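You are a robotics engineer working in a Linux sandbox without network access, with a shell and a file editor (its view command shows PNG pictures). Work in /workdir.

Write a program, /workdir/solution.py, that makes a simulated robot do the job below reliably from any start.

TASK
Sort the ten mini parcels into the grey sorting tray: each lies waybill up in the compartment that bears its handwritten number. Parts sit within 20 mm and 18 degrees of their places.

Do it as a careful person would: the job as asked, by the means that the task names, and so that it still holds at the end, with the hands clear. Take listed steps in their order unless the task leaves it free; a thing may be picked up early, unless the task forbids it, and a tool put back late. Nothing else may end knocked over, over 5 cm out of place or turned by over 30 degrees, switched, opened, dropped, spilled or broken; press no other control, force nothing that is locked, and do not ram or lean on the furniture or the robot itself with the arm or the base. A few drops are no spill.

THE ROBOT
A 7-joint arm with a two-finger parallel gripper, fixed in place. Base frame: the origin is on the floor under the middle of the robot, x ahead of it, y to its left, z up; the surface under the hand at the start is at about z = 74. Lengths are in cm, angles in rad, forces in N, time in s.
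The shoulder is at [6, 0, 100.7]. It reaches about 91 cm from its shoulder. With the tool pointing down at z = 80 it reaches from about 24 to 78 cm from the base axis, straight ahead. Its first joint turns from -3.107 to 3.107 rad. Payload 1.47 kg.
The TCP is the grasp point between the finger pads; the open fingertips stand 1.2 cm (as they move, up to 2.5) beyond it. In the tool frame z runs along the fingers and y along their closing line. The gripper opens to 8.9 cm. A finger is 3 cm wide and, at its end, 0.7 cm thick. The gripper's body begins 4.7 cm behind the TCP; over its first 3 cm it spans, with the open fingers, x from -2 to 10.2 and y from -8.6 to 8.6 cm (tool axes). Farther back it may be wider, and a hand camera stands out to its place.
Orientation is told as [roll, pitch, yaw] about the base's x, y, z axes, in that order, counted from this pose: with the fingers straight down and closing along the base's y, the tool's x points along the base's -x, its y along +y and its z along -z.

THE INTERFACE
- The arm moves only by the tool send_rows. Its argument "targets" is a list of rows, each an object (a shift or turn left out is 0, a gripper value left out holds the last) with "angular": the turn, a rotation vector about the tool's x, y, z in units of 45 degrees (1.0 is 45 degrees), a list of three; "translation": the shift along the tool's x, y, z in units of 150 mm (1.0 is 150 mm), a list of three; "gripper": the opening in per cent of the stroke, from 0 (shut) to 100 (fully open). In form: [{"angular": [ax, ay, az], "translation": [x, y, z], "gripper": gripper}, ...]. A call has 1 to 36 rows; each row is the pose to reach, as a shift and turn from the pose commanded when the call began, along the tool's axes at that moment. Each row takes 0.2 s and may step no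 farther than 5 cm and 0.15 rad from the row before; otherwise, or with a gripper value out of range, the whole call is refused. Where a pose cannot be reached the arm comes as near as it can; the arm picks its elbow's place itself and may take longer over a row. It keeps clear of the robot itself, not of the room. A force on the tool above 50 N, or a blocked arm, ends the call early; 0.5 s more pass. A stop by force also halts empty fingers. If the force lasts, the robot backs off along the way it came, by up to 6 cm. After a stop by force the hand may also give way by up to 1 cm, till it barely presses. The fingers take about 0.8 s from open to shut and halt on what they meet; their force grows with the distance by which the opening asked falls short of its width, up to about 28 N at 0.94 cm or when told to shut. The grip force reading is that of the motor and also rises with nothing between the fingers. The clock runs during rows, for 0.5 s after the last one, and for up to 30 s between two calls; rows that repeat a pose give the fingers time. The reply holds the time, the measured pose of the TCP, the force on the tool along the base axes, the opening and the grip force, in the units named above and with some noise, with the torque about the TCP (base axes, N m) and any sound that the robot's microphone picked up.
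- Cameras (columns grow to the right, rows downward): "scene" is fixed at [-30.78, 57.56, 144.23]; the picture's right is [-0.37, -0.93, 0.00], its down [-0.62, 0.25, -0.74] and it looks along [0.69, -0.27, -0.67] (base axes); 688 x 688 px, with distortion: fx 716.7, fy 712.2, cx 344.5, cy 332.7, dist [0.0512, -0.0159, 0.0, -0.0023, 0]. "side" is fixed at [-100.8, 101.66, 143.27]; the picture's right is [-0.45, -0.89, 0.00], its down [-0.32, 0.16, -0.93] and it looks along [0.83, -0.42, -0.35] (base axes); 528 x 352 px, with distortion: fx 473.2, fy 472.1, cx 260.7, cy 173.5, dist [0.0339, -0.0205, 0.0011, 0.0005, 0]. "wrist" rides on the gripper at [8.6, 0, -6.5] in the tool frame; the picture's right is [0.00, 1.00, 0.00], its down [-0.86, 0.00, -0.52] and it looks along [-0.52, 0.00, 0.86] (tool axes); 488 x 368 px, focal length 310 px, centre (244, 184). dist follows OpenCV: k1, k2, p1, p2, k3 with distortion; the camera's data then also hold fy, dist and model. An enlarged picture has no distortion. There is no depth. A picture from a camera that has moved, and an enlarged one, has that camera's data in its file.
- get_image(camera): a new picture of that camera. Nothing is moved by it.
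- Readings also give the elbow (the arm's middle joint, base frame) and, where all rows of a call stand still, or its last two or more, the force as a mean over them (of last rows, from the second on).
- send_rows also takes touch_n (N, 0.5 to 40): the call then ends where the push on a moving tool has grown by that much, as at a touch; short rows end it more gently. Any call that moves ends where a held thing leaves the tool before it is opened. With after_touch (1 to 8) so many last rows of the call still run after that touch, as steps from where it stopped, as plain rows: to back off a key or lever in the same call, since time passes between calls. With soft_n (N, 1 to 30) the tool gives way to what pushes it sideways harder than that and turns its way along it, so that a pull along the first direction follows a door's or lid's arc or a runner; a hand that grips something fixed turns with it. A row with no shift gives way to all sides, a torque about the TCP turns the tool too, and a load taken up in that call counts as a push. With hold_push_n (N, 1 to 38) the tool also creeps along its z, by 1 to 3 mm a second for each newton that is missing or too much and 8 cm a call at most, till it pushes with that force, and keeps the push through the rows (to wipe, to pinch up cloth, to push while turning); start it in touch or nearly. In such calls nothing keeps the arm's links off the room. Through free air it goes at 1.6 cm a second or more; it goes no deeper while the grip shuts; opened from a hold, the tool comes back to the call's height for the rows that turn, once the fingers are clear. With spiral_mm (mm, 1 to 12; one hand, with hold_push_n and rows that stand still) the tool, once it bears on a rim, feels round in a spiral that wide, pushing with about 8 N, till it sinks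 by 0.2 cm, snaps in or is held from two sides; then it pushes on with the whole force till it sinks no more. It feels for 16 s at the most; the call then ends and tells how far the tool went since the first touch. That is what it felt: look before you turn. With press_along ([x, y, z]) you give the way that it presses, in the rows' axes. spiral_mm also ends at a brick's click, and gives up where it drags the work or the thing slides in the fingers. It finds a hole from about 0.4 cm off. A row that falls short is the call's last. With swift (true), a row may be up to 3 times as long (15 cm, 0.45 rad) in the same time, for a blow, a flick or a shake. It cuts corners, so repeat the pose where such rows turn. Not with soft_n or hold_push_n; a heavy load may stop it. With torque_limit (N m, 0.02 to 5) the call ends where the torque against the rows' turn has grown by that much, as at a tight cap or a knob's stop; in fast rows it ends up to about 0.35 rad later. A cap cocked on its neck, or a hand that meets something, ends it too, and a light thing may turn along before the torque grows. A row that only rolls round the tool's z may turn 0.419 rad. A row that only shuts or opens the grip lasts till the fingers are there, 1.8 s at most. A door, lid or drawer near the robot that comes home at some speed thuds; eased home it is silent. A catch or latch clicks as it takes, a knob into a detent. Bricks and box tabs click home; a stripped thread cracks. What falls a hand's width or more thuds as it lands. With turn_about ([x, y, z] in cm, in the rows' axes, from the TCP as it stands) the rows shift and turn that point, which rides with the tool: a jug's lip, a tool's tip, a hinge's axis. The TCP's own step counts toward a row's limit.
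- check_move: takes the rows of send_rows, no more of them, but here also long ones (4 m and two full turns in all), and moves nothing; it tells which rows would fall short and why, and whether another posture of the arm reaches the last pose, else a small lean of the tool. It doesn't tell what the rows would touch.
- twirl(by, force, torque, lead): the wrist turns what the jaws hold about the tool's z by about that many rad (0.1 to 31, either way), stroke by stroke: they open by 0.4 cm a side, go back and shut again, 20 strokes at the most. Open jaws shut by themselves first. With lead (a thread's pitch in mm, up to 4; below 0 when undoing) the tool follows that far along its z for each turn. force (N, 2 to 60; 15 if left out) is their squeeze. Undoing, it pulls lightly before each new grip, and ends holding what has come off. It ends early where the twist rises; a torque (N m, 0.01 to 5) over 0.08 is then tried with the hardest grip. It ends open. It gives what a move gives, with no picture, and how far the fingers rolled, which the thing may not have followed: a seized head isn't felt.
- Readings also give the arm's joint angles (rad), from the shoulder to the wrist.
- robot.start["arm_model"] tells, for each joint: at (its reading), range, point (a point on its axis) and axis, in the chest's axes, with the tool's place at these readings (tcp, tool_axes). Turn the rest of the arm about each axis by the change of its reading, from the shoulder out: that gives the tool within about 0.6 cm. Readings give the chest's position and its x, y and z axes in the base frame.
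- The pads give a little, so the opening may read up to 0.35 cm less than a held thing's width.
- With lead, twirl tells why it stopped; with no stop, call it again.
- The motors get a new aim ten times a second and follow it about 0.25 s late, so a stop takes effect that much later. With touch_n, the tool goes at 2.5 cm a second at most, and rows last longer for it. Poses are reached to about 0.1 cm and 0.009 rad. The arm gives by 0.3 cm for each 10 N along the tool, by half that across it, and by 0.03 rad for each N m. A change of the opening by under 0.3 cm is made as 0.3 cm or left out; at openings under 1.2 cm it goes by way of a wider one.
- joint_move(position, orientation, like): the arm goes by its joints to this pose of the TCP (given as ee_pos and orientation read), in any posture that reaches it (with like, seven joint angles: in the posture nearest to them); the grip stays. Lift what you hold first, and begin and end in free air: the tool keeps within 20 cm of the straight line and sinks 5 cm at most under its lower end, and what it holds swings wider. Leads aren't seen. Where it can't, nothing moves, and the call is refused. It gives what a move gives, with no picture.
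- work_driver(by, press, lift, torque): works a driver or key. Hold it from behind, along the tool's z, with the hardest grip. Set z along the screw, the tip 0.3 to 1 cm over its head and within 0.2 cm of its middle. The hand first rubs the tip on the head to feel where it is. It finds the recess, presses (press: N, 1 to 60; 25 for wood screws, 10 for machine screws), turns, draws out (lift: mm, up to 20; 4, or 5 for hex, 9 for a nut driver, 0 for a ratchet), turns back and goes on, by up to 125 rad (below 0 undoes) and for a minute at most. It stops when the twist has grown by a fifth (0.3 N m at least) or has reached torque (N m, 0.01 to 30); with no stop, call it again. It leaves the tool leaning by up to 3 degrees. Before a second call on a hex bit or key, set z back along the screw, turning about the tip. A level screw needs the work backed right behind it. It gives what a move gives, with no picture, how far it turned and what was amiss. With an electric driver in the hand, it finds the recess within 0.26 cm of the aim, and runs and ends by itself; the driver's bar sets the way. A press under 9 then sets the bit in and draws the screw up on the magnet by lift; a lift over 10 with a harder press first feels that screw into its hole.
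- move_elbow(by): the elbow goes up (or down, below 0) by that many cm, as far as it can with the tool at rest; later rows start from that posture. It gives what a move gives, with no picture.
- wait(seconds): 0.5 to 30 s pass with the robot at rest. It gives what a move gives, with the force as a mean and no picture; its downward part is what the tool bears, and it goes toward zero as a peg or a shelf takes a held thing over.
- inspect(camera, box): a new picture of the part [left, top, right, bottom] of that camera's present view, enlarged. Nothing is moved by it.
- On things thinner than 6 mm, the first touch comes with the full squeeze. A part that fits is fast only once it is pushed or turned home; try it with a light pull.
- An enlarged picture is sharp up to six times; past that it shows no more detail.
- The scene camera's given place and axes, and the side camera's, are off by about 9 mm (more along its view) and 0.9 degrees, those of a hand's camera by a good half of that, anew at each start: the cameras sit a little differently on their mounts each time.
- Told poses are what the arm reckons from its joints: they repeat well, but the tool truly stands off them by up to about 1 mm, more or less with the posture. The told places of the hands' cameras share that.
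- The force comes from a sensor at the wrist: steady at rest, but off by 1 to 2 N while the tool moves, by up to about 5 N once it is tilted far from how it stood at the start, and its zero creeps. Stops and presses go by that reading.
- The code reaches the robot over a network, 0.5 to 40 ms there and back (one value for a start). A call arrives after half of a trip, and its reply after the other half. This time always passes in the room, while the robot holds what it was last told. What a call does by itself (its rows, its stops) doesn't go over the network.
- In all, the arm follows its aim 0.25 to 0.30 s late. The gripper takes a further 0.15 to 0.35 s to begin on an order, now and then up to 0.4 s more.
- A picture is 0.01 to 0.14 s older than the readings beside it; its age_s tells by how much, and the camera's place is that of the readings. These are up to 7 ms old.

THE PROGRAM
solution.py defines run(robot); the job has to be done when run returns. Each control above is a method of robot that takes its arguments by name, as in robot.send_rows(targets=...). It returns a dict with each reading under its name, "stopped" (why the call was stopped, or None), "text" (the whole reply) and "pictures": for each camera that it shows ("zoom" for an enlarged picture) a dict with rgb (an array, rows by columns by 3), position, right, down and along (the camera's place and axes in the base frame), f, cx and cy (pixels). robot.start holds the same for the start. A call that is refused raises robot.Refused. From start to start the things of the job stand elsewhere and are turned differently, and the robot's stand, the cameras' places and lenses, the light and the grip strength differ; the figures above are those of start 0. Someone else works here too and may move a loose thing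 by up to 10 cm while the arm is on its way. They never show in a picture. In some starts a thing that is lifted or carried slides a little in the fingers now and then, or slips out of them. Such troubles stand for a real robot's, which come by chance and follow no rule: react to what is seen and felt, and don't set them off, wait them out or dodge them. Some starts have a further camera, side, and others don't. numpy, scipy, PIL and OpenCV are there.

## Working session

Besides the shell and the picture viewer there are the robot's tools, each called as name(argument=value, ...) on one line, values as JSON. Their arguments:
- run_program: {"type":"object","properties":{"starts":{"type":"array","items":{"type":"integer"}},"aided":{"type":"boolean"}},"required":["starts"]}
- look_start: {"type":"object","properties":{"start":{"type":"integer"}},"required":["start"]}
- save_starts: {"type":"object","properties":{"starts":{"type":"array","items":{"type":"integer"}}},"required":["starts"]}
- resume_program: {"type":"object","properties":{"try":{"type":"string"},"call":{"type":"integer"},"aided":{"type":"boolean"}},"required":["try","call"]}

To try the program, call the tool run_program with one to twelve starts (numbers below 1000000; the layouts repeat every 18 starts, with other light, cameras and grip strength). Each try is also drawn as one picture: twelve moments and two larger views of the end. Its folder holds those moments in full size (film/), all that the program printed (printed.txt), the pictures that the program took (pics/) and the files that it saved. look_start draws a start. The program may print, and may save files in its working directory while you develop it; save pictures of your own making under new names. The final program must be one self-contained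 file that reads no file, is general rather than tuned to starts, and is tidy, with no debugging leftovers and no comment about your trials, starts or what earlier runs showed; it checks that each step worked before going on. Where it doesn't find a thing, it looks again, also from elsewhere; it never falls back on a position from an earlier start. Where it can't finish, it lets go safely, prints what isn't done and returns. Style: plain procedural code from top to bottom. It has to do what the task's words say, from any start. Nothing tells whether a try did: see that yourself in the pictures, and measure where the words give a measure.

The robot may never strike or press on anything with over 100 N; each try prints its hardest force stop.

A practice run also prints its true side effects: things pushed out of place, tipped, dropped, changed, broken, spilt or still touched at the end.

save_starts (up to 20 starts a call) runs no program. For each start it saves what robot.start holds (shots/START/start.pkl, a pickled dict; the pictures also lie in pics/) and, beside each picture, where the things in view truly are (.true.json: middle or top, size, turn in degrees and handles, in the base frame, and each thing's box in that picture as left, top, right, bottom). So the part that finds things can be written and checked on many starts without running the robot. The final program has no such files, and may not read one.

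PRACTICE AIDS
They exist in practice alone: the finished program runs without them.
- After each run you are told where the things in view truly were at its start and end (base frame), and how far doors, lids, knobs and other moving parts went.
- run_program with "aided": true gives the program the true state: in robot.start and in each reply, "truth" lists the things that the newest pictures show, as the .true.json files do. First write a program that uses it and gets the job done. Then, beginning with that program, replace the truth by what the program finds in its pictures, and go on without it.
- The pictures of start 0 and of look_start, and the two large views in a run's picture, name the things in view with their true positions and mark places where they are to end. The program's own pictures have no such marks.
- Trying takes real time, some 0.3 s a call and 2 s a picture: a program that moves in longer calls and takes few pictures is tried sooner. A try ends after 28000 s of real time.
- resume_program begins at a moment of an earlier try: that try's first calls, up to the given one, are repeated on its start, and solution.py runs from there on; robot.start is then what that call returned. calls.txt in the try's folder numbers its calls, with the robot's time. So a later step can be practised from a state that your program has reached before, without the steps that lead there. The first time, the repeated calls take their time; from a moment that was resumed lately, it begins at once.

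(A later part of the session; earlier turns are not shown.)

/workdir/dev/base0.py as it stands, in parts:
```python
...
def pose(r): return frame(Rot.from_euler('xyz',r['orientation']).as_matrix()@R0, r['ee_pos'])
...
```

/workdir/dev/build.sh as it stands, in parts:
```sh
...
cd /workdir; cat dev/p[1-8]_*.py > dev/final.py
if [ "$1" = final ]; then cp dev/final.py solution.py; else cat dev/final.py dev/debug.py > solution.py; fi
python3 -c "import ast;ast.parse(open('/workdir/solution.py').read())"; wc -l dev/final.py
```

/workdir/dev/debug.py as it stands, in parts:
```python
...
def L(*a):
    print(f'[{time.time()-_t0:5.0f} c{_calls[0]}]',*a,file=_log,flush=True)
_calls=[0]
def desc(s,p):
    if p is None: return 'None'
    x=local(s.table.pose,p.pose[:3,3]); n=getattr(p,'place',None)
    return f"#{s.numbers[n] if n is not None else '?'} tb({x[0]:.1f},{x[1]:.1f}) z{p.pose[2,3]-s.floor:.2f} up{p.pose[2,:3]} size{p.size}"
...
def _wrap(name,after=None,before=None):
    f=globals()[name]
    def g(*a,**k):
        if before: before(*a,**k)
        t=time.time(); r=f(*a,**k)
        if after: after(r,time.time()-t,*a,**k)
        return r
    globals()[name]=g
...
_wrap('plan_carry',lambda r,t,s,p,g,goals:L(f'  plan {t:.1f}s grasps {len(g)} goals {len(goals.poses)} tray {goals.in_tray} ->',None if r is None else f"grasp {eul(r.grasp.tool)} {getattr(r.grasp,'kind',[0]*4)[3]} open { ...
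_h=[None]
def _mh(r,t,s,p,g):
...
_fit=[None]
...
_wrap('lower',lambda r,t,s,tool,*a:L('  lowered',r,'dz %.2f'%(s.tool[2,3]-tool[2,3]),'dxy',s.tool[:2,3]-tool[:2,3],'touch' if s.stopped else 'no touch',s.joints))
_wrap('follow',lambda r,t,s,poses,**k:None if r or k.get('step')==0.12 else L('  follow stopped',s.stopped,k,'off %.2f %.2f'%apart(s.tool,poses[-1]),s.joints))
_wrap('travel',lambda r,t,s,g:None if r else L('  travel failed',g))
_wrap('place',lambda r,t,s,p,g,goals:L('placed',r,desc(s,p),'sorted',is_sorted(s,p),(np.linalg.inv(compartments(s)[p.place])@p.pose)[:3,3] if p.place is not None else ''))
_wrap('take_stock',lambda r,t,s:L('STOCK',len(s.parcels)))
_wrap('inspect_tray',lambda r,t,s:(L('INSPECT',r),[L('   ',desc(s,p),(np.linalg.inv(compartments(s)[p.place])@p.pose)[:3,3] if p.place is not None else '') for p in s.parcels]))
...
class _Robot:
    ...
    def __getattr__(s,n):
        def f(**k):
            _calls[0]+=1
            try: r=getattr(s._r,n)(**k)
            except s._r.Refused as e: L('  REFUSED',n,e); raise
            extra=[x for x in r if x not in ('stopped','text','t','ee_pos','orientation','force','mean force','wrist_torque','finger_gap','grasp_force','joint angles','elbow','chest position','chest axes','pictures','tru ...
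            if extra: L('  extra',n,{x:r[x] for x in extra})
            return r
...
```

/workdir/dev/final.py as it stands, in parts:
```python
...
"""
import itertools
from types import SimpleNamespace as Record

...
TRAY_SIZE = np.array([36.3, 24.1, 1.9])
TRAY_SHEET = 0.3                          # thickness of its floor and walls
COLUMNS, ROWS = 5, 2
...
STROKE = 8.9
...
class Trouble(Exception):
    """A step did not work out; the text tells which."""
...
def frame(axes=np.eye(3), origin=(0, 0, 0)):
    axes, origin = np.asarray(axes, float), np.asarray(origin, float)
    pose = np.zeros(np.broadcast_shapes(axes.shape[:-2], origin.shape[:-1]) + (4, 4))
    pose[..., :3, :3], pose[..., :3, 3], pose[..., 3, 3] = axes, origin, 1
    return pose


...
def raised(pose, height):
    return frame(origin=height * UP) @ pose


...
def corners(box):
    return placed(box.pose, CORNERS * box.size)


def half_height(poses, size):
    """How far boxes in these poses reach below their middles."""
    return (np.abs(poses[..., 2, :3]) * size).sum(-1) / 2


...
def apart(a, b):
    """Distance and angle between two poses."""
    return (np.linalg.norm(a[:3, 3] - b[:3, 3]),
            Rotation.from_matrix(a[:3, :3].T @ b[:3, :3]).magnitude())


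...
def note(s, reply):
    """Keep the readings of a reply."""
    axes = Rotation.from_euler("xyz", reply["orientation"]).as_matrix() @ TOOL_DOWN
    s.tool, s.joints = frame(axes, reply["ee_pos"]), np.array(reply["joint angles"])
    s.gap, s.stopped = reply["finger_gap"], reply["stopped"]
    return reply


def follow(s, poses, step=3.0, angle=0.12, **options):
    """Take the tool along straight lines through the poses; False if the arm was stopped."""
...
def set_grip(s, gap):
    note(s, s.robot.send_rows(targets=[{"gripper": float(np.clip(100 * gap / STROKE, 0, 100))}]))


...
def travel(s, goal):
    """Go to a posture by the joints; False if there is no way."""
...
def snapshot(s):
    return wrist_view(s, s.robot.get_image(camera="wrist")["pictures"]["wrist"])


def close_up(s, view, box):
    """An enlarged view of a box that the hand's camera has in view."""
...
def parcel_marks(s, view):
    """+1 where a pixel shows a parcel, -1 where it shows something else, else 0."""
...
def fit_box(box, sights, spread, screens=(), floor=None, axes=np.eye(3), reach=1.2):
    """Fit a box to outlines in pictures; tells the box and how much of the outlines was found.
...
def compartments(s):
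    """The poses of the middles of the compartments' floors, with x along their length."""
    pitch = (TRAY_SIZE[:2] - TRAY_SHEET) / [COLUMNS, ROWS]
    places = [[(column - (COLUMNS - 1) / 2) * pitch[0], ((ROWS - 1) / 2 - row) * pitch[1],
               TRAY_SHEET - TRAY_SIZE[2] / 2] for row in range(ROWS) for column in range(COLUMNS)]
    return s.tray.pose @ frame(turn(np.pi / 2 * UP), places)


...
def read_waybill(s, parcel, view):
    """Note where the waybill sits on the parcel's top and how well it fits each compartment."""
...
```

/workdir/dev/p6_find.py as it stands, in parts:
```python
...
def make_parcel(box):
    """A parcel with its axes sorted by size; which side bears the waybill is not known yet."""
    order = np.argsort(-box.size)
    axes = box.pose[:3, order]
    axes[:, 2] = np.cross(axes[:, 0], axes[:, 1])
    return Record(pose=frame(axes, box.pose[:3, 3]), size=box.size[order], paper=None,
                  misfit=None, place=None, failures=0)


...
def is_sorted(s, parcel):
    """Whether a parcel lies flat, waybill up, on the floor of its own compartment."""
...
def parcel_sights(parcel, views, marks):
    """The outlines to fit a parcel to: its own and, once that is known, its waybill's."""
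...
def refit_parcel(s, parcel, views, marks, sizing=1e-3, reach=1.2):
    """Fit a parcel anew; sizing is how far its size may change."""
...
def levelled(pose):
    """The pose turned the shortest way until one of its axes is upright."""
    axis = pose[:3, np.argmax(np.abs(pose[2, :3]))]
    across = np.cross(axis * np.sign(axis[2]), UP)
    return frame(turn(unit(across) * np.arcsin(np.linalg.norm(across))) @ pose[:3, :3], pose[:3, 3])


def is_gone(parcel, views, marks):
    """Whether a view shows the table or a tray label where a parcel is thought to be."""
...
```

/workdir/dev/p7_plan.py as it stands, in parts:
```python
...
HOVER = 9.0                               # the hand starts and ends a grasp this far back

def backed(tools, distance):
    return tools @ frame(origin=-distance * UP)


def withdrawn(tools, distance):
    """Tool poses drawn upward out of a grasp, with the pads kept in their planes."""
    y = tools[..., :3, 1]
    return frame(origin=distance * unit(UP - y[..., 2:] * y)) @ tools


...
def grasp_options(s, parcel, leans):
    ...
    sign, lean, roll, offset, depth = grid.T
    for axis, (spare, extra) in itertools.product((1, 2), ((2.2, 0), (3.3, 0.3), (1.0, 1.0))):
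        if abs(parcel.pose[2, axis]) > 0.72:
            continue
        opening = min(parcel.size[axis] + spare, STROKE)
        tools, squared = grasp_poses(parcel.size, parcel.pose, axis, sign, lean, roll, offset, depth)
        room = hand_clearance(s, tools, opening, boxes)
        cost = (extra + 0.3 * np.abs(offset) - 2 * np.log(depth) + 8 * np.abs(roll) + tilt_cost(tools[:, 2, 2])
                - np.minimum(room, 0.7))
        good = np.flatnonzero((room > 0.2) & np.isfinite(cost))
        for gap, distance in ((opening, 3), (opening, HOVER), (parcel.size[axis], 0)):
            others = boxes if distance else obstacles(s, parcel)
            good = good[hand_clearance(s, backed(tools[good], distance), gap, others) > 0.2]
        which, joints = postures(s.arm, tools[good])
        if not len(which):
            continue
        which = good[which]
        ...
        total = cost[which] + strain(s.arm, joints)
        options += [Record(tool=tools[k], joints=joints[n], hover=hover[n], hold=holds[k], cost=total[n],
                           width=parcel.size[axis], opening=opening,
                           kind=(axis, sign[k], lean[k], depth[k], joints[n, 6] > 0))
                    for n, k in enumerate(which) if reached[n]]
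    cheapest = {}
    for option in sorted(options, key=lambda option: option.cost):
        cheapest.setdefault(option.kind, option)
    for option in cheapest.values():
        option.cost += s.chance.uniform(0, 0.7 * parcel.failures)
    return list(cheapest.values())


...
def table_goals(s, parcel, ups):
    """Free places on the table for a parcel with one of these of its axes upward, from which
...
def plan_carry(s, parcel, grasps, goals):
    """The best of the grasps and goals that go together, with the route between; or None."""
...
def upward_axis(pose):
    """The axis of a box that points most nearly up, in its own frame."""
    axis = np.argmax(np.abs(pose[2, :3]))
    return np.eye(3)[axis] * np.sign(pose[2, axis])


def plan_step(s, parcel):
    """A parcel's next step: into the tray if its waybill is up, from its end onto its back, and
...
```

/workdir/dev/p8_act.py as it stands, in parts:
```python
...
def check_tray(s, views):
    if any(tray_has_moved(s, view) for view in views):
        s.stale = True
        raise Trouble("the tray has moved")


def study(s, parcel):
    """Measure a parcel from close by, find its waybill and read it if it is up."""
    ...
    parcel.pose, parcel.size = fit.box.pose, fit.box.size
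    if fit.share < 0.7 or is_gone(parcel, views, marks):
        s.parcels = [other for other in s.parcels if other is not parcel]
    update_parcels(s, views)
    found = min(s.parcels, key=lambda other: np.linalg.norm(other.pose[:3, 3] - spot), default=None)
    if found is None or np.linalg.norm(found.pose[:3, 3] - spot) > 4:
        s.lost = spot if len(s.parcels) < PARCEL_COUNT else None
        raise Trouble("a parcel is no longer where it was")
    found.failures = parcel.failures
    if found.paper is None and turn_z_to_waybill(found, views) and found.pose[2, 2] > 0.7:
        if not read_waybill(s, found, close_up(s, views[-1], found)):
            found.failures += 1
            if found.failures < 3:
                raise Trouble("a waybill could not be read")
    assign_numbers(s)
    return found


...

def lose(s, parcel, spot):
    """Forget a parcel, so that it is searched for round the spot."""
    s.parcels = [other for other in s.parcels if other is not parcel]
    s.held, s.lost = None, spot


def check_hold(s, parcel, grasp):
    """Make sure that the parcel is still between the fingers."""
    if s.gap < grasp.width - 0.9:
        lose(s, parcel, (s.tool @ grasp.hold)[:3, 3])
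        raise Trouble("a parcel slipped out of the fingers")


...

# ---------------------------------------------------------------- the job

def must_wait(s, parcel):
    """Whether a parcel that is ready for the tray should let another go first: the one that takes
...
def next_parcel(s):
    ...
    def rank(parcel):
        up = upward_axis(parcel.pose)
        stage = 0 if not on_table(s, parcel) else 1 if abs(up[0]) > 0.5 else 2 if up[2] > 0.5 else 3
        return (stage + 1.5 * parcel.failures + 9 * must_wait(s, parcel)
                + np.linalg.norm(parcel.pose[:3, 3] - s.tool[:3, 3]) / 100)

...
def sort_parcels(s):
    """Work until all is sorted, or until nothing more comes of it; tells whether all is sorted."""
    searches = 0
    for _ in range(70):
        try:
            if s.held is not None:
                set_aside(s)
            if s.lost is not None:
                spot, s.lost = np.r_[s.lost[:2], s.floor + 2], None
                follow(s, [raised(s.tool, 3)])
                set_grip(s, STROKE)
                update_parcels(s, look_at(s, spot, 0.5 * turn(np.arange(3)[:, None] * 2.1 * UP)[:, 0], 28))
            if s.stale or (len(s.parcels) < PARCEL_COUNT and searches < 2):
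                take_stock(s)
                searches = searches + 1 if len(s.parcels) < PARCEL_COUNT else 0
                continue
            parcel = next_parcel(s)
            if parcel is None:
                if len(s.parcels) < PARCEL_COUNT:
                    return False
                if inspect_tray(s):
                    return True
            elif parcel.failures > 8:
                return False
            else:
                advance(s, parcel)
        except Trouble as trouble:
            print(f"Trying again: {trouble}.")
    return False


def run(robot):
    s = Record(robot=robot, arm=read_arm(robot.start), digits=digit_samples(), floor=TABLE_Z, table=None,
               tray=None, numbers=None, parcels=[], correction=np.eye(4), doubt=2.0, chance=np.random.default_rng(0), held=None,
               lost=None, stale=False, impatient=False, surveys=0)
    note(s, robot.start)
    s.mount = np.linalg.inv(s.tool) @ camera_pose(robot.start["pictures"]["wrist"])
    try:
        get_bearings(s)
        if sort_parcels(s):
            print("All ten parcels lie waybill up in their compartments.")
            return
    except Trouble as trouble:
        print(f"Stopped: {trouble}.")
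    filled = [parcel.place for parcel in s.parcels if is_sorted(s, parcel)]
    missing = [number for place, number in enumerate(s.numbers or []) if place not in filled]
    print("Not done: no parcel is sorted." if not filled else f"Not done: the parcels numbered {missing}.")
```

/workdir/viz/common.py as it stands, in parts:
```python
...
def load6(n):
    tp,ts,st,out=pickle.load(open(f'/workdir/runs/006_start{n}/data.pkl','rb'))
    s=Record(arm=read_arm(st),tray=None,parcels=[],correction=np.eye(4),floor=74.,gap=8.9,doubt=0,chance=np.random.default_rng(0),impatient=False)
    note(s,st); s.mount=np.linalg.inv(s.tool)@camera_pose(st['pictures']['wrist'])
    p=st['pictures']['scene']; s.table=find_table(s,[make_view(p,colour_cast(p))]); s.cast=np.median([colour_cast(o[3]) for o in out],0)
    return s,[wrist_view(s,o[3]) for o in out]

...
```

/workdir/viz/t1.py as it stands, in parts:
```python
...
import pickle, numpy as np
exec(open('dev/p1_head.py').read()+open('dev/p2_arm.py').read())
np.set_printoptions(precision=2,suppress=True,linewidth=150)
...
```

View /workdir/viz/a.png

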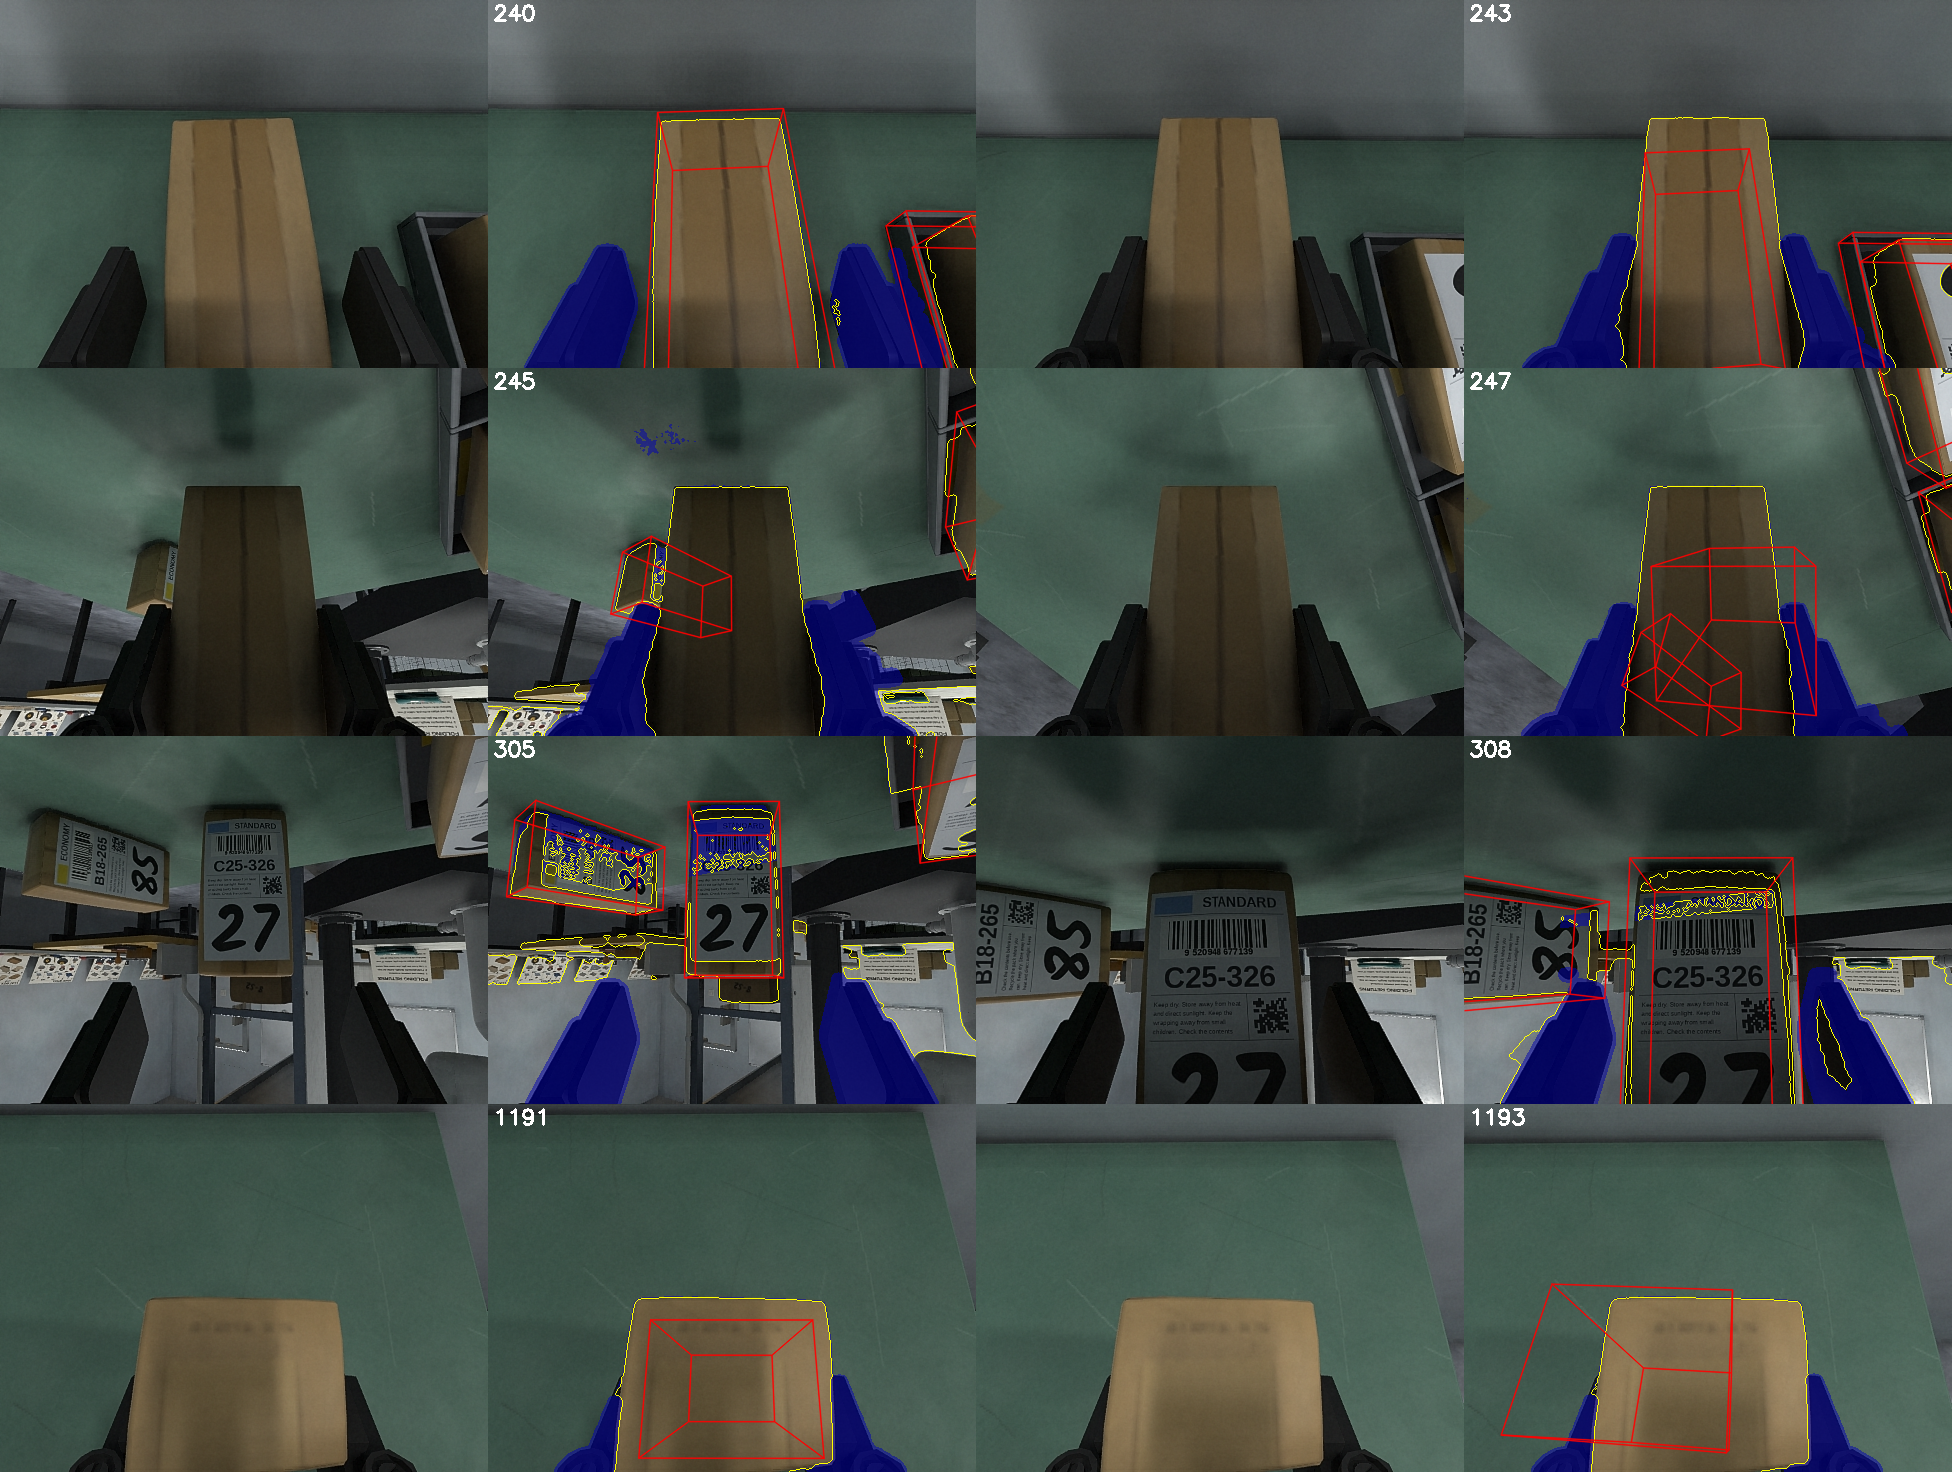

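```bash
cd /workdir && cat > dev/sub.py <<'EOF'
def sub(f,a,b):
    f='/workdir/dev/'+f
    t=open(f).read(); assert t.count(a)==1,(f,a,t.count(a)); open(f,'w').write(t.replace(a,b))
def between(f,a,b,new):
    f='/workdir/dev/'+f
    t=open(f).read(); assert t.count(a)==1,(f,a); i=t.index(a); j=t.index(b,i) if b else len(t); open(f,'w').write(t[:i]+new+t[j:])
EOF
python3 - <<'EOF'
exec(open('/workdir/dev/sub.py').read())
sub('p3_move.py','''    s.gap, s.stopped = reply["finger_gap"], reply["stopped"]
''','''    s.gap, s.grip, s.stopped = reply["finger_gap"], reply["grasp_force"], reply["stopped"]
''')
sub('p3_move.py','''    note(s, s.robot.send_rows(targets=[{"gripper": float(np.clip(100 * gap / STROKE, 0, 100))}]))
''','''    s.asked = float(np.clip(gap, 0, STROKE))
    note(s, s.robot.send_rows(targets=[{"gripper": 100 * s.asked / STROKE}]))


def squeeze(s, width):
    """Close in small steps to a grip that spares a carton; False if nothing that wide is met."""
    while s.grip < 7 and s.gap - s.asked < 0.4:
        if s.gap < width - 0.7:
            return False
        set_grip(s, min(s.asked - 0.31, s.gap - 0.42))
    return True
''')
sub('p6_find.py','''paper=None,
                  misfit=None, place=None, failures=0)''','''paper=None,
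                  misfit=None, place=None)''')
sub('p7_plan.py','''    for option in cheapest.values():
        option.cost += s.chance.uniform(0, 0.7 * parcel.failures)
''','''    for option in cheapest.values():
        option.cost += s.chance.uniform(0, 0.7 * setbacks(s, parcel))
''')
sub('p7_plan.py','''                - np.minimum(room, 0.7))''','''                + 0.6 * (lean < -0.3) - np.minimum(room, 0.7))''')
sub('p7_plan.py','''def backed(''','''def setbacks(s, parcel):
    """How often a step went wrong with a parcel at this place."""
    return sum(np.linalg.norm(spot - parcel.pose[:3, 3]) < 3 for spot in s.setbacks)


def backed(''')
sub('p8_act.py','''    found.failures = parcel.failures
''','')
sub('p8_act.py','''        if not read_waybill(s, found, close_up(s, views[-1], found)):
            found.failures += 1
            if found.failures < 3:
                raise Trouble("a waybill could not be read")
''','''        if not read_waybill(s, found, close_up(s, views[-1], found)) and setbacks(s, found) < 2:
            raise Trouble("a waybill could not be read")
''')
between('p8_act.py','def check_hold(','# ---------------------------------------------------------------- the job','''def check_hold(s):
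    """Make sure that the parcel is still between the fingers."""
    parcel, grasp = s.held
    parcel.pose, grasp.tool, grasp.joints = s.tool @ grasp.hold, s.tool, s.joints
    if not squeeze(s, grasp.width):
        lose(s, parcel)
        raise Trouble("a parcel slipped out of the fingers")


def is_in_place(s, parcel):
    """Whether the hand's camera shows a parcel where it is thought to be."""
    if setbacks(s, parcel) > 1:
        return True
    view = snapshot(s)
    check_tray(s, [view])
    marks = [parcel_marks(s, view)]
    fit = refit_parcel(s, parcel, [view], marks)
    distance, angle = apart(fit.box.pose, parcel.pose)
    return not is_gone(parcel, [view], marks) and (fit.share < 0.7 or (distance < 0.8 and angle < 0.2))


def measure_hold(s):
    """See how a parcel that shows its waybill sits in the fingers; tells whether it has slid."""
    parcel, grasp = s.held
    view = snapshot(s)
    spread = [1.0, 0.05, 0.8, 0.06, 0.12, 0.02] + [1e-3] * 3
    fit = fit_box(parcel, parcel_sights(parcel, [view], [parcel_marks(s, view)]), spread,
                  axes=s.tool[:3, :3], reach=1.5)
    if fit.good < 15 or fit.share < 0.25:
        raise Trouble("a parcel does not sit in the fingers as it should")
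    distance, angle = apart(fit.box.pose, parcel.pose)
    parcel.pose, grasp.hold = fit.box.pose, np.linalg.inv(s.tool) @ fit.box.pose
    check_tray(s, [view])
    return distance > 0.6 or angle > 0.09


def pick(s, parcel, grasp):
    """Take a parcel and lift it just clear."""
    set_grip(s, grasp.opening)
    if not travel(s, grasp.hover):
        raise Trouble("there is no way to a parcel")
    there = (is_in_place(s, parcel) and follow(s, [backed(grasp.tool, 5.5)])
             and follow(s, [grasp.tool], step=0.5, touch_n=6) and is_in_place(s, parcel))
    if there:
        set_grip(s, min(grasp.width + 0.2 + 2 * abs(s.tool[2, 1]), grasp.opening - 0.4))
    if not (there and squeeze(s, grasp.width) and s.gap < grasp.width + 0.8 + 4 * abs(s.tool[2, 1])):
        set_grip(s, grasp.opening)
        follow(s, [backed(grasp.tool, HOVER)], step=1.5)
        lose(s, parcel)
        raise Trouble("a parcel was not where the fingers went for it")
    s.held = parcel, grasp
    follow(s, [raised(s.tool, 2.5)], step=1.0)
    check_hold(s)
    grasp.width = s.gap


def carry(s, route):
    """Take the held parcel along a route; where the arm gets stuck, it goes back."""
    arrived = follow(s, route, step=2.0)
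    check_hold(s)
    if not arrived:
        passed = np.argmin([sum(apart(s.tool, pose)) for pose in route])
        follow(s, route[passed::-1], step=2.0)
        check_hold(s)
        raise Trouble("a parcel could not be carried the way that was planned")


def lower(s, tool, allowance):
    """Let the held parcel down till it touches; if that is too soon, lift it again and tell False."""
    above = raised(tool, s.tool[2, 3] - tool[2, 3])
    if follow(s, [above]) and follow(s, [raised(tool, 0.7)], step=0.45, touch_n=5):
        follow(s, [raised(tool, -0.6)], step=0.12, touch_n=3)
    check_hold(s)
    if s.tool[2, 3] - tool[2, 3] < allowance:
        return True
    follow(s, [above], step=1.0)
    check_hold(s)
    return False


def release(s, spare):
    set_grip(s, s.gap + spare)
    s.held = None
    follow(s, [withdrawn(s.tool, HOVER)], step=1.5)


def place(s, plan):
    """Carry the held parcel to its goal and let it go there."""
    (parcel, grasp), goals = s.held, plan.goals
    for shift in (0, 0, 0.3, -0.3):
        carry(s, plan.route)
        if not (goals.in_tray and measure_hold(s)):
            goal = plan.goal @ frame(origin=[shift * goals.in_tray, 0, 0])
            if lower(s, goal @ np.linalg.inv(grasp.hold), 0.9 if goals.in_tray else 1.6):
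                release(s, 0.7 if goals.in_tray else 1.8)
                parcel.pose = levelled(goal)
                parcel.pose[2, 3] = s.floor + half_height(parcel.pose, parcel.size)
                parcel.pose[2, 3] += goals.in_tray * TRAY_SHEET
                view = snapshot(s)
                fit = refit_parcel(s, parcel, [view], [parcel_marks(s, view)])
                parcel.pose = fit.box.pose if fit.share > 0.6 else parcel.pose
                return
            if not goals.in_tray:
                goals.costs += 5 * (np.linalg.norm((goals.poses - goal)[:, :3, 3], axis=1) < 8)
        plan = plan_carry(s, parcel, [grasp], goals)
        if plan is None:
            break
    raise Trouble("a parcel could not be put where it was meant to go")


def set_aside(s):
    """Put what the hand holds down on the table or, with no way there, on what is below it."""
    parcel, grasp = s.held
    plan = plan_carry(s, parcel, [grasp], table_goals(s, parcel, [upward_axis(parcel.pose)]))
    try:
        if plan is not None:
            place(s, plan)
    finally:
        if s.held is not None:
            follow(s, [raised(s.tool, s.floor - corners(parcel)[:, 2].min() - 1)], step=0.3, touch_n=4)
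            parcel.pose = s.tool @ grasp.hold
            release(s, 1.0)
            lose(s, parcel)


def advance(s, parcel):
    """Take one parcel one step nearer to its compartment."""
    spot = parcel.pose[:3, 3]
    try:
        parcel = study(s, parcel)
        if is_sorted(s, parcel) or must_wait(s, parcel):
            return
        plan = plan_step(s, parcel)
        if plan is None:
            raise Trouble("a parcel can't be taken where it lies")
        pick(s, parcel, plan.grasp)
        place(s, plan)
    except Trouble:
        s.setbacks.append(spot)
        raise


''')
sub('p8_act.py','''def lose(s, parcel, spot):
    """Forget a parcel, so that it is searched for round the spot."""
    s.parcels = [other for other in s.parcels if other is not parcel]
    s.held, s.lost = None, spot
''','''def lose(s, parcel):
    """Forget a parcel, so that it is searched for round the place where it last was."""
    s.parcels = [other for other in s.parcels if other is not parcel]
    s.held, s.lost = None, parcel.pose[:3, 3]
''')
sub('p8_act.py','stage + 1.5 * parcel.failures + 9','stage + 1.5 * setbacks(s, parcel) + 9')
sub('p8_act.py','elif parcel.failures > 8:','elif setbacks(s, parcel) > 6:')
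sub('p8_act.py','for _ in range(70):','for _ in range(90):')
sub('p8_act.py','surveys=0)','surveys=0, setbacks=[])')
sub('p8_act.py','''    filled = [parcel.place for parcel in s.parcels if is_sorted(s, parcel)]
    missing''','''    if s.held is not None:
        with contextlib.suppress(Trouble):
            set_aside(s)
    filled = [parcel.place for parcel in s.parcels if is_sorted(s, parcel)]
    missing''')
sub('p1_head.py','import itertools\n','import contextlib\nimport itertools\n')
sub('p1_head.py','TRAY_SHEET = 0.3 ','TRAY_SHEET = 0.3 ')
# debug
between('debug.py','_h=[None]',"_wrap('follow'",'''_h=[None]; _fit=[None]
def _mh(r,t,s):
    g=s.held[1]; d=np.linalg.inv(frame(origin=_h[0][:3,3]))@g.hold; L('  hold shift',d[:3,3],'turn',np.degrees(Rotation.from_matrix(g.hold[:3,:3]@_h[0][:3,:3].T).as_rotvec()).round(1),'gap',s.gap,'fit',_fit[0].good,'%.2f'%_fit[0].share)
_wrap('fit_box',lambda r,*a,**k:_fit.__setitem__(0,r))
_wrap('measure_hold',_mh,lambda s:_h.__setitem__(0,s.held[1].hold))
_c=[0]
_wrap('squeeze',lambda r,t,s,w:L('  squeeze',r,'steps',_calls[0]-_c[0],'gap',s.gap,'of %.2f asked %.2f'%(w,s.asked),'F',s.grip) if _calls[0]>_c[0] or s.held is None else None,lambda s,w:_c.__setitem__(0,_calls[0]))
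_wrap('lower',lambda r,t,s,tool,*a:L('  lowered',r,'dz %.2f'%(s.tool[2,3]-tool[2,3]),'touch' if s.stopped else 'no touch','F',s.grip,s.joints))
''')
between('debug.py',"_wrap('place'","_wrap('take_stock'",'''_p=[None]
def _pl(r,t,s,plan):
    p=_p[0]; L('placed',desc(s,p),'sorted',is_sorted(s,p),(np.linalg.inv(compartments(s)[p.place])@p.pose)[:3,3] if p.place is not None else '')
_wrap('place',_pl,lambda s,plan:_p.__setitem__(0,s.held[0]))
''')
sub('debug.py',"and 'as was asked' not in str(r[x])]","and not x.startswith('stopped in row')]")
EOF
sed -i 's/doubt=0,chance/doubt=0,setbacks=[],chance/; s/s.doubt=getattr(s,.doubt.,0);/s.doubt=getattr(s,"doubt",0); s.setbacks=getattr(s,"setbacks",[]);/' viz/common.py; dev/build.sh; python3 -m pyflakes dev/final.py 2>&1 | head
```

```text
1709 dev/final.py
python3.13: No module named pyflakes
```

run_program(starts=[6,7,8,9,10,11,12,13,15,16,17,3])

```text
start 6: the program ran to its end; ended at 777 s after 548 calls; force stops 0; side effects: none; picture: runs/012_start6/film.png
truly, at the start (base frame, cm): 
truly, at the end (base frame, cm): sorting tray middle [51.4, 3.5, 74.9], turned -83.0 degrees; mini parcel middle [43.8, 17.2, 76.4], turned -84.0 degrees; mini parcel middle [47.1, -11.5, 76.2], turned 97.0 degrees; mini parcel middle [57.4, 4.1, 76.7], turned -83.0 degrees; mini parcel middle [45.7, 2.8, 76.5], turned -84.0 degrees; mini parcel middle [58.8, -10.1, 76.1], turned -83.0 degrees; mini parcel middle [55.6, 18.4, 76.3], turned 96.0 degrees; mini parcel middle [56.5, 11.3, 76.6], turned 97.0 degrees; mini parcel middle [44.6, 9.9, 76.8], turned -84.0 degrees; mini parcel middle [58.2, -3.0, 76.4], turned -84.0 degrees; mini parcel middle [46.4, -4.3, 76.1], turned -83.0 degrees
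Trying again: a parcel slipped out of the fingers.
All ten parcels lie waybill up in their compartments.

start 7: the program ran to its end; ended at 874 s after 619 calls; force stops 0; side effects: none; picture: runs/012_start7/film.png
truly, at the start (base frame, cm): 
truly, at the end (base frame, cm): sorting tray middle [45.9, 5.4, 74.9], turned -86.0 degrees; mini parcel middle [38.7, 19.5, 76.4], turned -86.0 degrees; mini parcel middle [41.1, -9.3, 76.2], turned 93.0 degrees; mini parcel middle [51.7, 5.8, 76.7], turned 94.0 degrees; mini parcel middle [40.4, 4.8, 76.5], turned -87.0 degrees; mini parcel middle [52.8, -8.5, 76.1], turned -86.0 degrees; mini parcel middle [50.9, 20.2, 76.3], turned -87.0 degrees; mini parcel middle [51.0, 13.0, 76.6], turned 94.0 degrees; mini parcel middle [39.6, 12.0, 76.8], turned 94.0 degrees; mini parcel middle [52.4, -1.2, 76.4], turned 93.0 degrees; mini parcel middle [53.6, -41.0, 75.7], turned 167.0 degrees
Trying again: a parcel slipped out of the fingers.
Trying again: a parcel slipped out of the fingers.
Trying again: a parcel slipped out of the fingers.
Trying again: a parcel can't be taken where it lies.
Trying again: a parcel slipped out of the fingers.
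Trying again: a parcel can't be taken where it lies.
Trying again: a parcel can't be taken where it lies.
Trying again: a parcel can't be taken where it lies.
Trying again: a parcel can't be taken where it lies.
Trying again: a parcel can't be taken where it lies.
Trying again: a parcel can't be taken where it lies.
Not done: the parcels numbered [76].

start 8: the program ran to its end; ended at 918 s after 680 calls; force stops 0; side effects: none; picture: runs/012_start8/film.png
truly, at the start (base frame, cm): 
truly, at the end (base frame, cm): sorting tray middle [44.5, -2.8, 74.9], turned -96.0 degrees; mini parcel middle [39.7, 12.2, 76.4], turned -95.0 degrees; mini parcel middle [37.3, -16.5, 76.2], turned -95.0 degrees; mini parcel middle [50.6, -3.3, 76.7], turned -96.0 degrees; mini parcel middle [39.1, -2.2, 76.5], turned -95.0 degrees; mini parcel middle [49.0, -17.6, 76.1], turned -95.0 degrees; mini parcel middle [52.1, 11.0, 76.3], turned -96.0 degrees; mini parcel middle [51.2, 3.9, 76.6], turned 84.0 degrees; mini parcel middle [39.1, 5.0, 76.8], turned -95.0 degrees; mini parcel middle [49.9, -10.5, 76.4], turned -96.0 degrees; mini parcel middle [38.0, -9.3, 76.1], turned -95.0 degrees
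Trying again: a parcel slipped out of the fingers.
Trying again: the tray has moved.
Trying again: a parcel slipped out of the fingers.
All ten parcels lie waybill up in their compartments.

start 9: the program ran to its end; ended at 748 s after 536 calls; force stops 0; side effects: none; picture: runs/012_start9/film.png
truly, at the start (base frame, cm): 
truly, at the end (base frame, cm): sorting tray middle [45.0, 41.5, 74.9], turned -41.0 degrees; mini parcel middle [30.1, 46.9, 76.4], turned 139.0 degrees; mini parcel middle [51.9, 27.7, 76.2], turned -42.0 degrees; mini parcel middle [49.1, 46.1, 76.7], turned -42.0 degrees; mini parcel middle [41.3, 37.3, 76.5], turned 139.0 degrees; mini parcel middle [60.0, 36.2, 76.1], turned -43.0 degrees; mini parcel middle [38.1, 55.4, 76.3], turned 139.0 degrees; mini parcel middle [43.6, 50.7, 76.6], turned 139.0 degrees; mini parcel middle [35.7, 42.1, 76.8], turned -41.0 degrees; mini parcel middle [54.5, 41.4, 76.4], turned -42.0 degrees; mini parcel middle [46.6, 32.5, 76.1], turned 139.0 degrees
Trying again: a parcel was not where the fingers went for it.
Trying again: a parcel slipped out of the fingers.
All ten parcels lie waybill up in their compartments.

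start 10: the program ran to its end; ended at 732 s after 521 calls; force stops 0; side effects: none; picture: runs/012_start10/film.png
truly, at the start (base frame, cm): 
truly, at the end (base frame, cm): sorting tray middle [44.7, 32.4, 74.9], turned -46.0 degrees; mini parcel middle [30.6, 39.0, 76.4], turned 133.0 degrees; mini parcel middle [50.5, 18.0, 76.2], turned -46.0 degrees; mini parcel middle [49.3, 36.8, 76.7], turned -47.0 degrees; mini parcel middle [40.5, 28.5, 76.5], turned 134.0 degrees; mini parcel middle [59.0, 25.5, 76.1], turned 132.0 degrees; mini parcel middle [39.3, 47.0, 76.3], turned -48.0 degrees; mini parcel middle [44.1, 41.8, 76.6], turned 133.0 degrees; mini parcel middle [35.6, 33.6, 76.8], turned 134.0 degrees; mini parcel middle [53.8, 31.1, 76.4], turned -47.0 degrees; mini parcel middle [45.4, 23.3, 76.1], turned -45.0 degrees
All ten parcels lie waybill up in their compartments.

start 11: the program ran to its end; ended at 725 s after 528 calls; force stops 0; side effects: none; picture: runs/012_start11/film.png
truly, at the start (base frame, cm): 
truly, at the end (base frame, cm): sorting tray middle [37.3, 39.7, 74.9], turned -35.0 degrees; mini parcel middle [22.0, 43.2, 76.4], turned -35.0 degrees; mini parcel middle [45.6, 26.5, 76.2], turned 144.0 degrees; mini parcel middle [40.7, 44.5, 76.7], turned 144.0 degrees; mini parcel middle [34.0, 35.2, 76.5], turned 144.0 degrees; mini parcel middle [52.5, 36.1, 76.1], turned 144.0 degrees; mini parcel middle [29.0, 52.9, 76.3], turned -36.0 degrees; mini parcel middle [34.8, 48.7, 76.6], turned 145.0 degrees; mini parcel middle [28.1, 39.0, 76.8], turned -36.0 degrees; mini parcel middle [46.6, 40.4, 76.4], turned -36.0 degrees; mini parcel middle [39.6, 30.5, 76.1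], turned -35.0 degrees
Trying again: a parcel slipped out of the fingers.
All ten parcels lie waybill up in their compartments.

start 12: the program ran to its end; ended at 894 s after 606 calls; force stops 0; side effects: none; picture: runs/012_start12/film.png
truly, at the start (base frame, cm): 
truly, at the end (base frame, cm): sorting tray middle [47.6, -10.5, 74.9], turned -89.0 degrees; mini parcel middle [41.4, 3.9, 76.4], turned 91.0 degrees; mini parcel middle [41.7, -24.9, 76.2], turned -89.0 degrees; mini parcel middle [53.3, -10.4, 76.7], turned 91.0 degrees; mini parcel middle [41.8, -10.6, 76.5], turned 91.0 degrees; mini parcel middle [53.7, -24.7, 76.1], turned 91.0 degrees; mini parcel middle [53.2, 4.1, 76.3], turned -90.0 degrees; mini parcel middle [53.4, -3.2, 76.6], turned 90.0 degrees; mini parcel middle [41.7, -3.4, 76.8], turned 92.0 degrees; mini parcel middle [53.7, -17.5, 76.4], turned -89.0 degrees; mini parcel middle [41.8, -17.6, 76.1], turned 91.0 degrees
Trying again: a parcel was not where the fingers went for it.
Trying again: a parcel slipped out of the fingers.
Trying again: a parcel slipped out of the fingers.
All ten parcels lie waybill up in their compartments.

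start 13: the program ran to its end; ended at 888 s after 624 calls; force stops 0; side effects: none; picture: runs/012_start13/film.png
truly, at the start (base frame, cm): 
truly, at the end (base frame, cm): sorting tray middle [47.8, 2.9, 74.9], turned -85.0 degrees; mini parcel middle [40.5, 16.6, 76.4], turned -84.0 degrees; mini parcel middle [43.1, -12.0, 76.2], turned 95.0 degrees; mini parcel middle [53.7, 3.2, 76.7], turned 96.0 degrees; mini parcel middle [27.2, 46.1, 76.1], turned 70.0 degrees; mini parcel middle [50.3, 46.3, 75.7], turned -128.0 degrees; mini parcel middle [52.3, 17.7, 76.3], turned 95.0 degrees; mini parcel middle [53.0, 10.4, 76.6], turned 95.0 degrees; mini parcel middle [41.1, 9.3, 76.8], turned -84.0 degrees; mini parcel middle [54.4, -3.7, 76.4], turned 95.0 degrees; mini parcel middle [42.6, -4.9, 76.1], turned -85.0 degrees
Trying again: a parcel was not where the fingers went for it.
Trying again: a parcel can't be taken where it lies.
Trying again: a parcel can't be taken where it lies.
Trying again: a parcel can't be taken where it lies.
Trying again: a parcel can't be taken where it lies.
Trying again: a parcel can't be taken where it lies.
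Trying again: a parcel can't be taken where it lies.
Trying again: a parcel can't be taken where it lies.
Trying again: a parcel can't be taken where it lies.
Trying again: a parcel can't be taken where it lies.
Trying again: a parcel can't be taken where it lies.
Trying again: a parcel can't be taken where it lies.
Trying again: a parcel can't be taken where it lies.
Trying again: a parcel can't be taken where it lies.
Trying again: a parcel can't be taken where it lies.
Not done: the parcels numbered [70, 52].

start 15: the program ran to its end; ended at 779 s after 551 calls; force stops 0; side effects: none; picture: runs/012_start15/film.png
truly, at the start (base frame, cm): 
truly, at the end (base frame, cm): sorting tray middle [42.0, 28.2, 74.9], turned -42.0 degrees; mini parcel middle [27.2, 33.5, 76.4], turned -42.0 degrees; mini parcel middle [48.7, 14.0, 76.2], turned -43.0 degrees; mini parcel middle [45.9, 32.6, 76.7], turned 137.0 degrees; mini parcel middle [38.1, 23.9, 76.5], turned -43.0 degrees; mini parcel middle [56.9, 22.9, 76.1], turned -42.0 degrees; mini parcel middle [35.4, 42.2, 76.3], turned -43.0 degrees; mini parcel middle [40.6, 37.3, 76.6], turned 137.0 degrees; mini parcel middle [32.6, 28.6, 76.8], turned -42.0 degrees; mini parcel middle [51.4, 27.8, 76.4], turned -43.0 degrees; mini parcel middle [43.1, 18.8, 76.1], turned -43.0 degrees
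Trying again: a parcel slipped out of the fingers.
All ten parcels lie waybill up in their compartments.

start 16: the program ran to its end; ended at 787 s after 557 calls; force stops 0; side effects: none; picture: runs/012_start16/film.png
truly, at the start (base frame, cm): 
truly, at the end (base frame, cm): sorting tray middle [50.3, -9.8, 74.9], turned -89.0 degrees; mini parcel middle [44.2, 4.6, 76.4], turned 91.0 degrees; mini parcel middle [44.9, -24.4, 76.2], turned 91.0 degrees; mini parcel middle [56.1, -9.7, 76.7], turned -88.0 degrees; mini parcel middle [44.6, -9.9, 76.5], turned 91.0 degrees; mini parcel middle [56.5, -24.1, 76.1], turned 91.0 degrees; mini parcel middle [55.7, 4.7, 76.3], turned 91.0 degrees; mini parcel middle [56.2, -2.5, 76.6], turned 91.0 degrees; mini parcel middle [44.2, -2.8, 76.8], turned -88.0 degrees; mini parcel middle [56.3, -16.9, 76.4], turned -90.0 degrees; mini parcel middle [44.7, -17.2, 76.1], turned 91.0 degrees
Trying again: a parcel could not be put where it was meant to go.
All ten parcels lie waybill up in their compartments.

start 17: the program ran to its end; ended at 764 s after 542 calls; force stops 0; side effects: none; picture: runs/012_start17/film.png
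truly, at the start (base frame, cm): 
truly, at the end (base frame, cm): sorting tray middle [45.8, -6.7, 74.9], turned -88.0 degrees; mini parcel middle [39.4, 7.5, 76.4], turned -88.0 degrees; mini parcel middle [40.4, -21.3, 76.2], turned -88.0 degrees; mini parcel middle [52.0, -6.5, 76.7], turned -88.0 degrees; mini parcel middle [40.1, -6.9, 76.5], turned 92.0 degrees; mini parcel middle [52.2, -21.0, 76.1], turned -89.0 degrees; mini parcel middle [51.5, 7.9, 76.3], turned -88.0 degrees; mini parcel middle [51.7, 0.6, 76.6], turned 91.0 degrees; mini parcel middle [39.7, 0.3, 76.8], turned 93.0 degrees; mini parcel middle [51.8, -13.8, 76.4], turned 91.0 degrees; mini parcel middle [40.1, -14.2, 76.1], turned 92.0 degrees
Trying again: a parcel was not where the fingers went for it.
All ten parcels lie waybill up in their compartments.

start 3: the program ran to its end; ended at 769 s after 539 calls; force stops 0; side effects: none; picture: runs/012_start3/film.png
truly, at the start (base frame, cm): 
truly, at the end (base frame, cm): sorting tray middle [48.9, 27.8, 74.9], turned -51.0 degrees; mini parcel middle [35.1, 35.1, 76.4], turned -50.0 degrees; mini parcel middle [53.4, 12.9, 76.2], turned 130.0 degrees; mini parcel middle [53.6, 31.6, 76.7], turned 129.0 degrees; mini parcel middle [44.4, 24.2, 76.5], turned -51.0 degrees; mini parcel middle [62.6, 20.4, 76.1], turned -51.0 degrees; mini parcel middle [44.5, 42.8, 76.3], turned -52.0 degrees; mini parcel middle [48.8, 37.0, 76.6], turned 130.0 degrees; mini parcel middle [39.8, 29.6, 76.8], turned -50.0 degrees; mini parcel middle [58.2, 26.0, 76.4], turned 129.0 degrees; mini parcel middle [48.8, 18.6, 76.1], turned 129.0 degrees
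Trying again: a parcel was not where the fingers went for it.
All ten parcels lie waybill up in their compartments.
```

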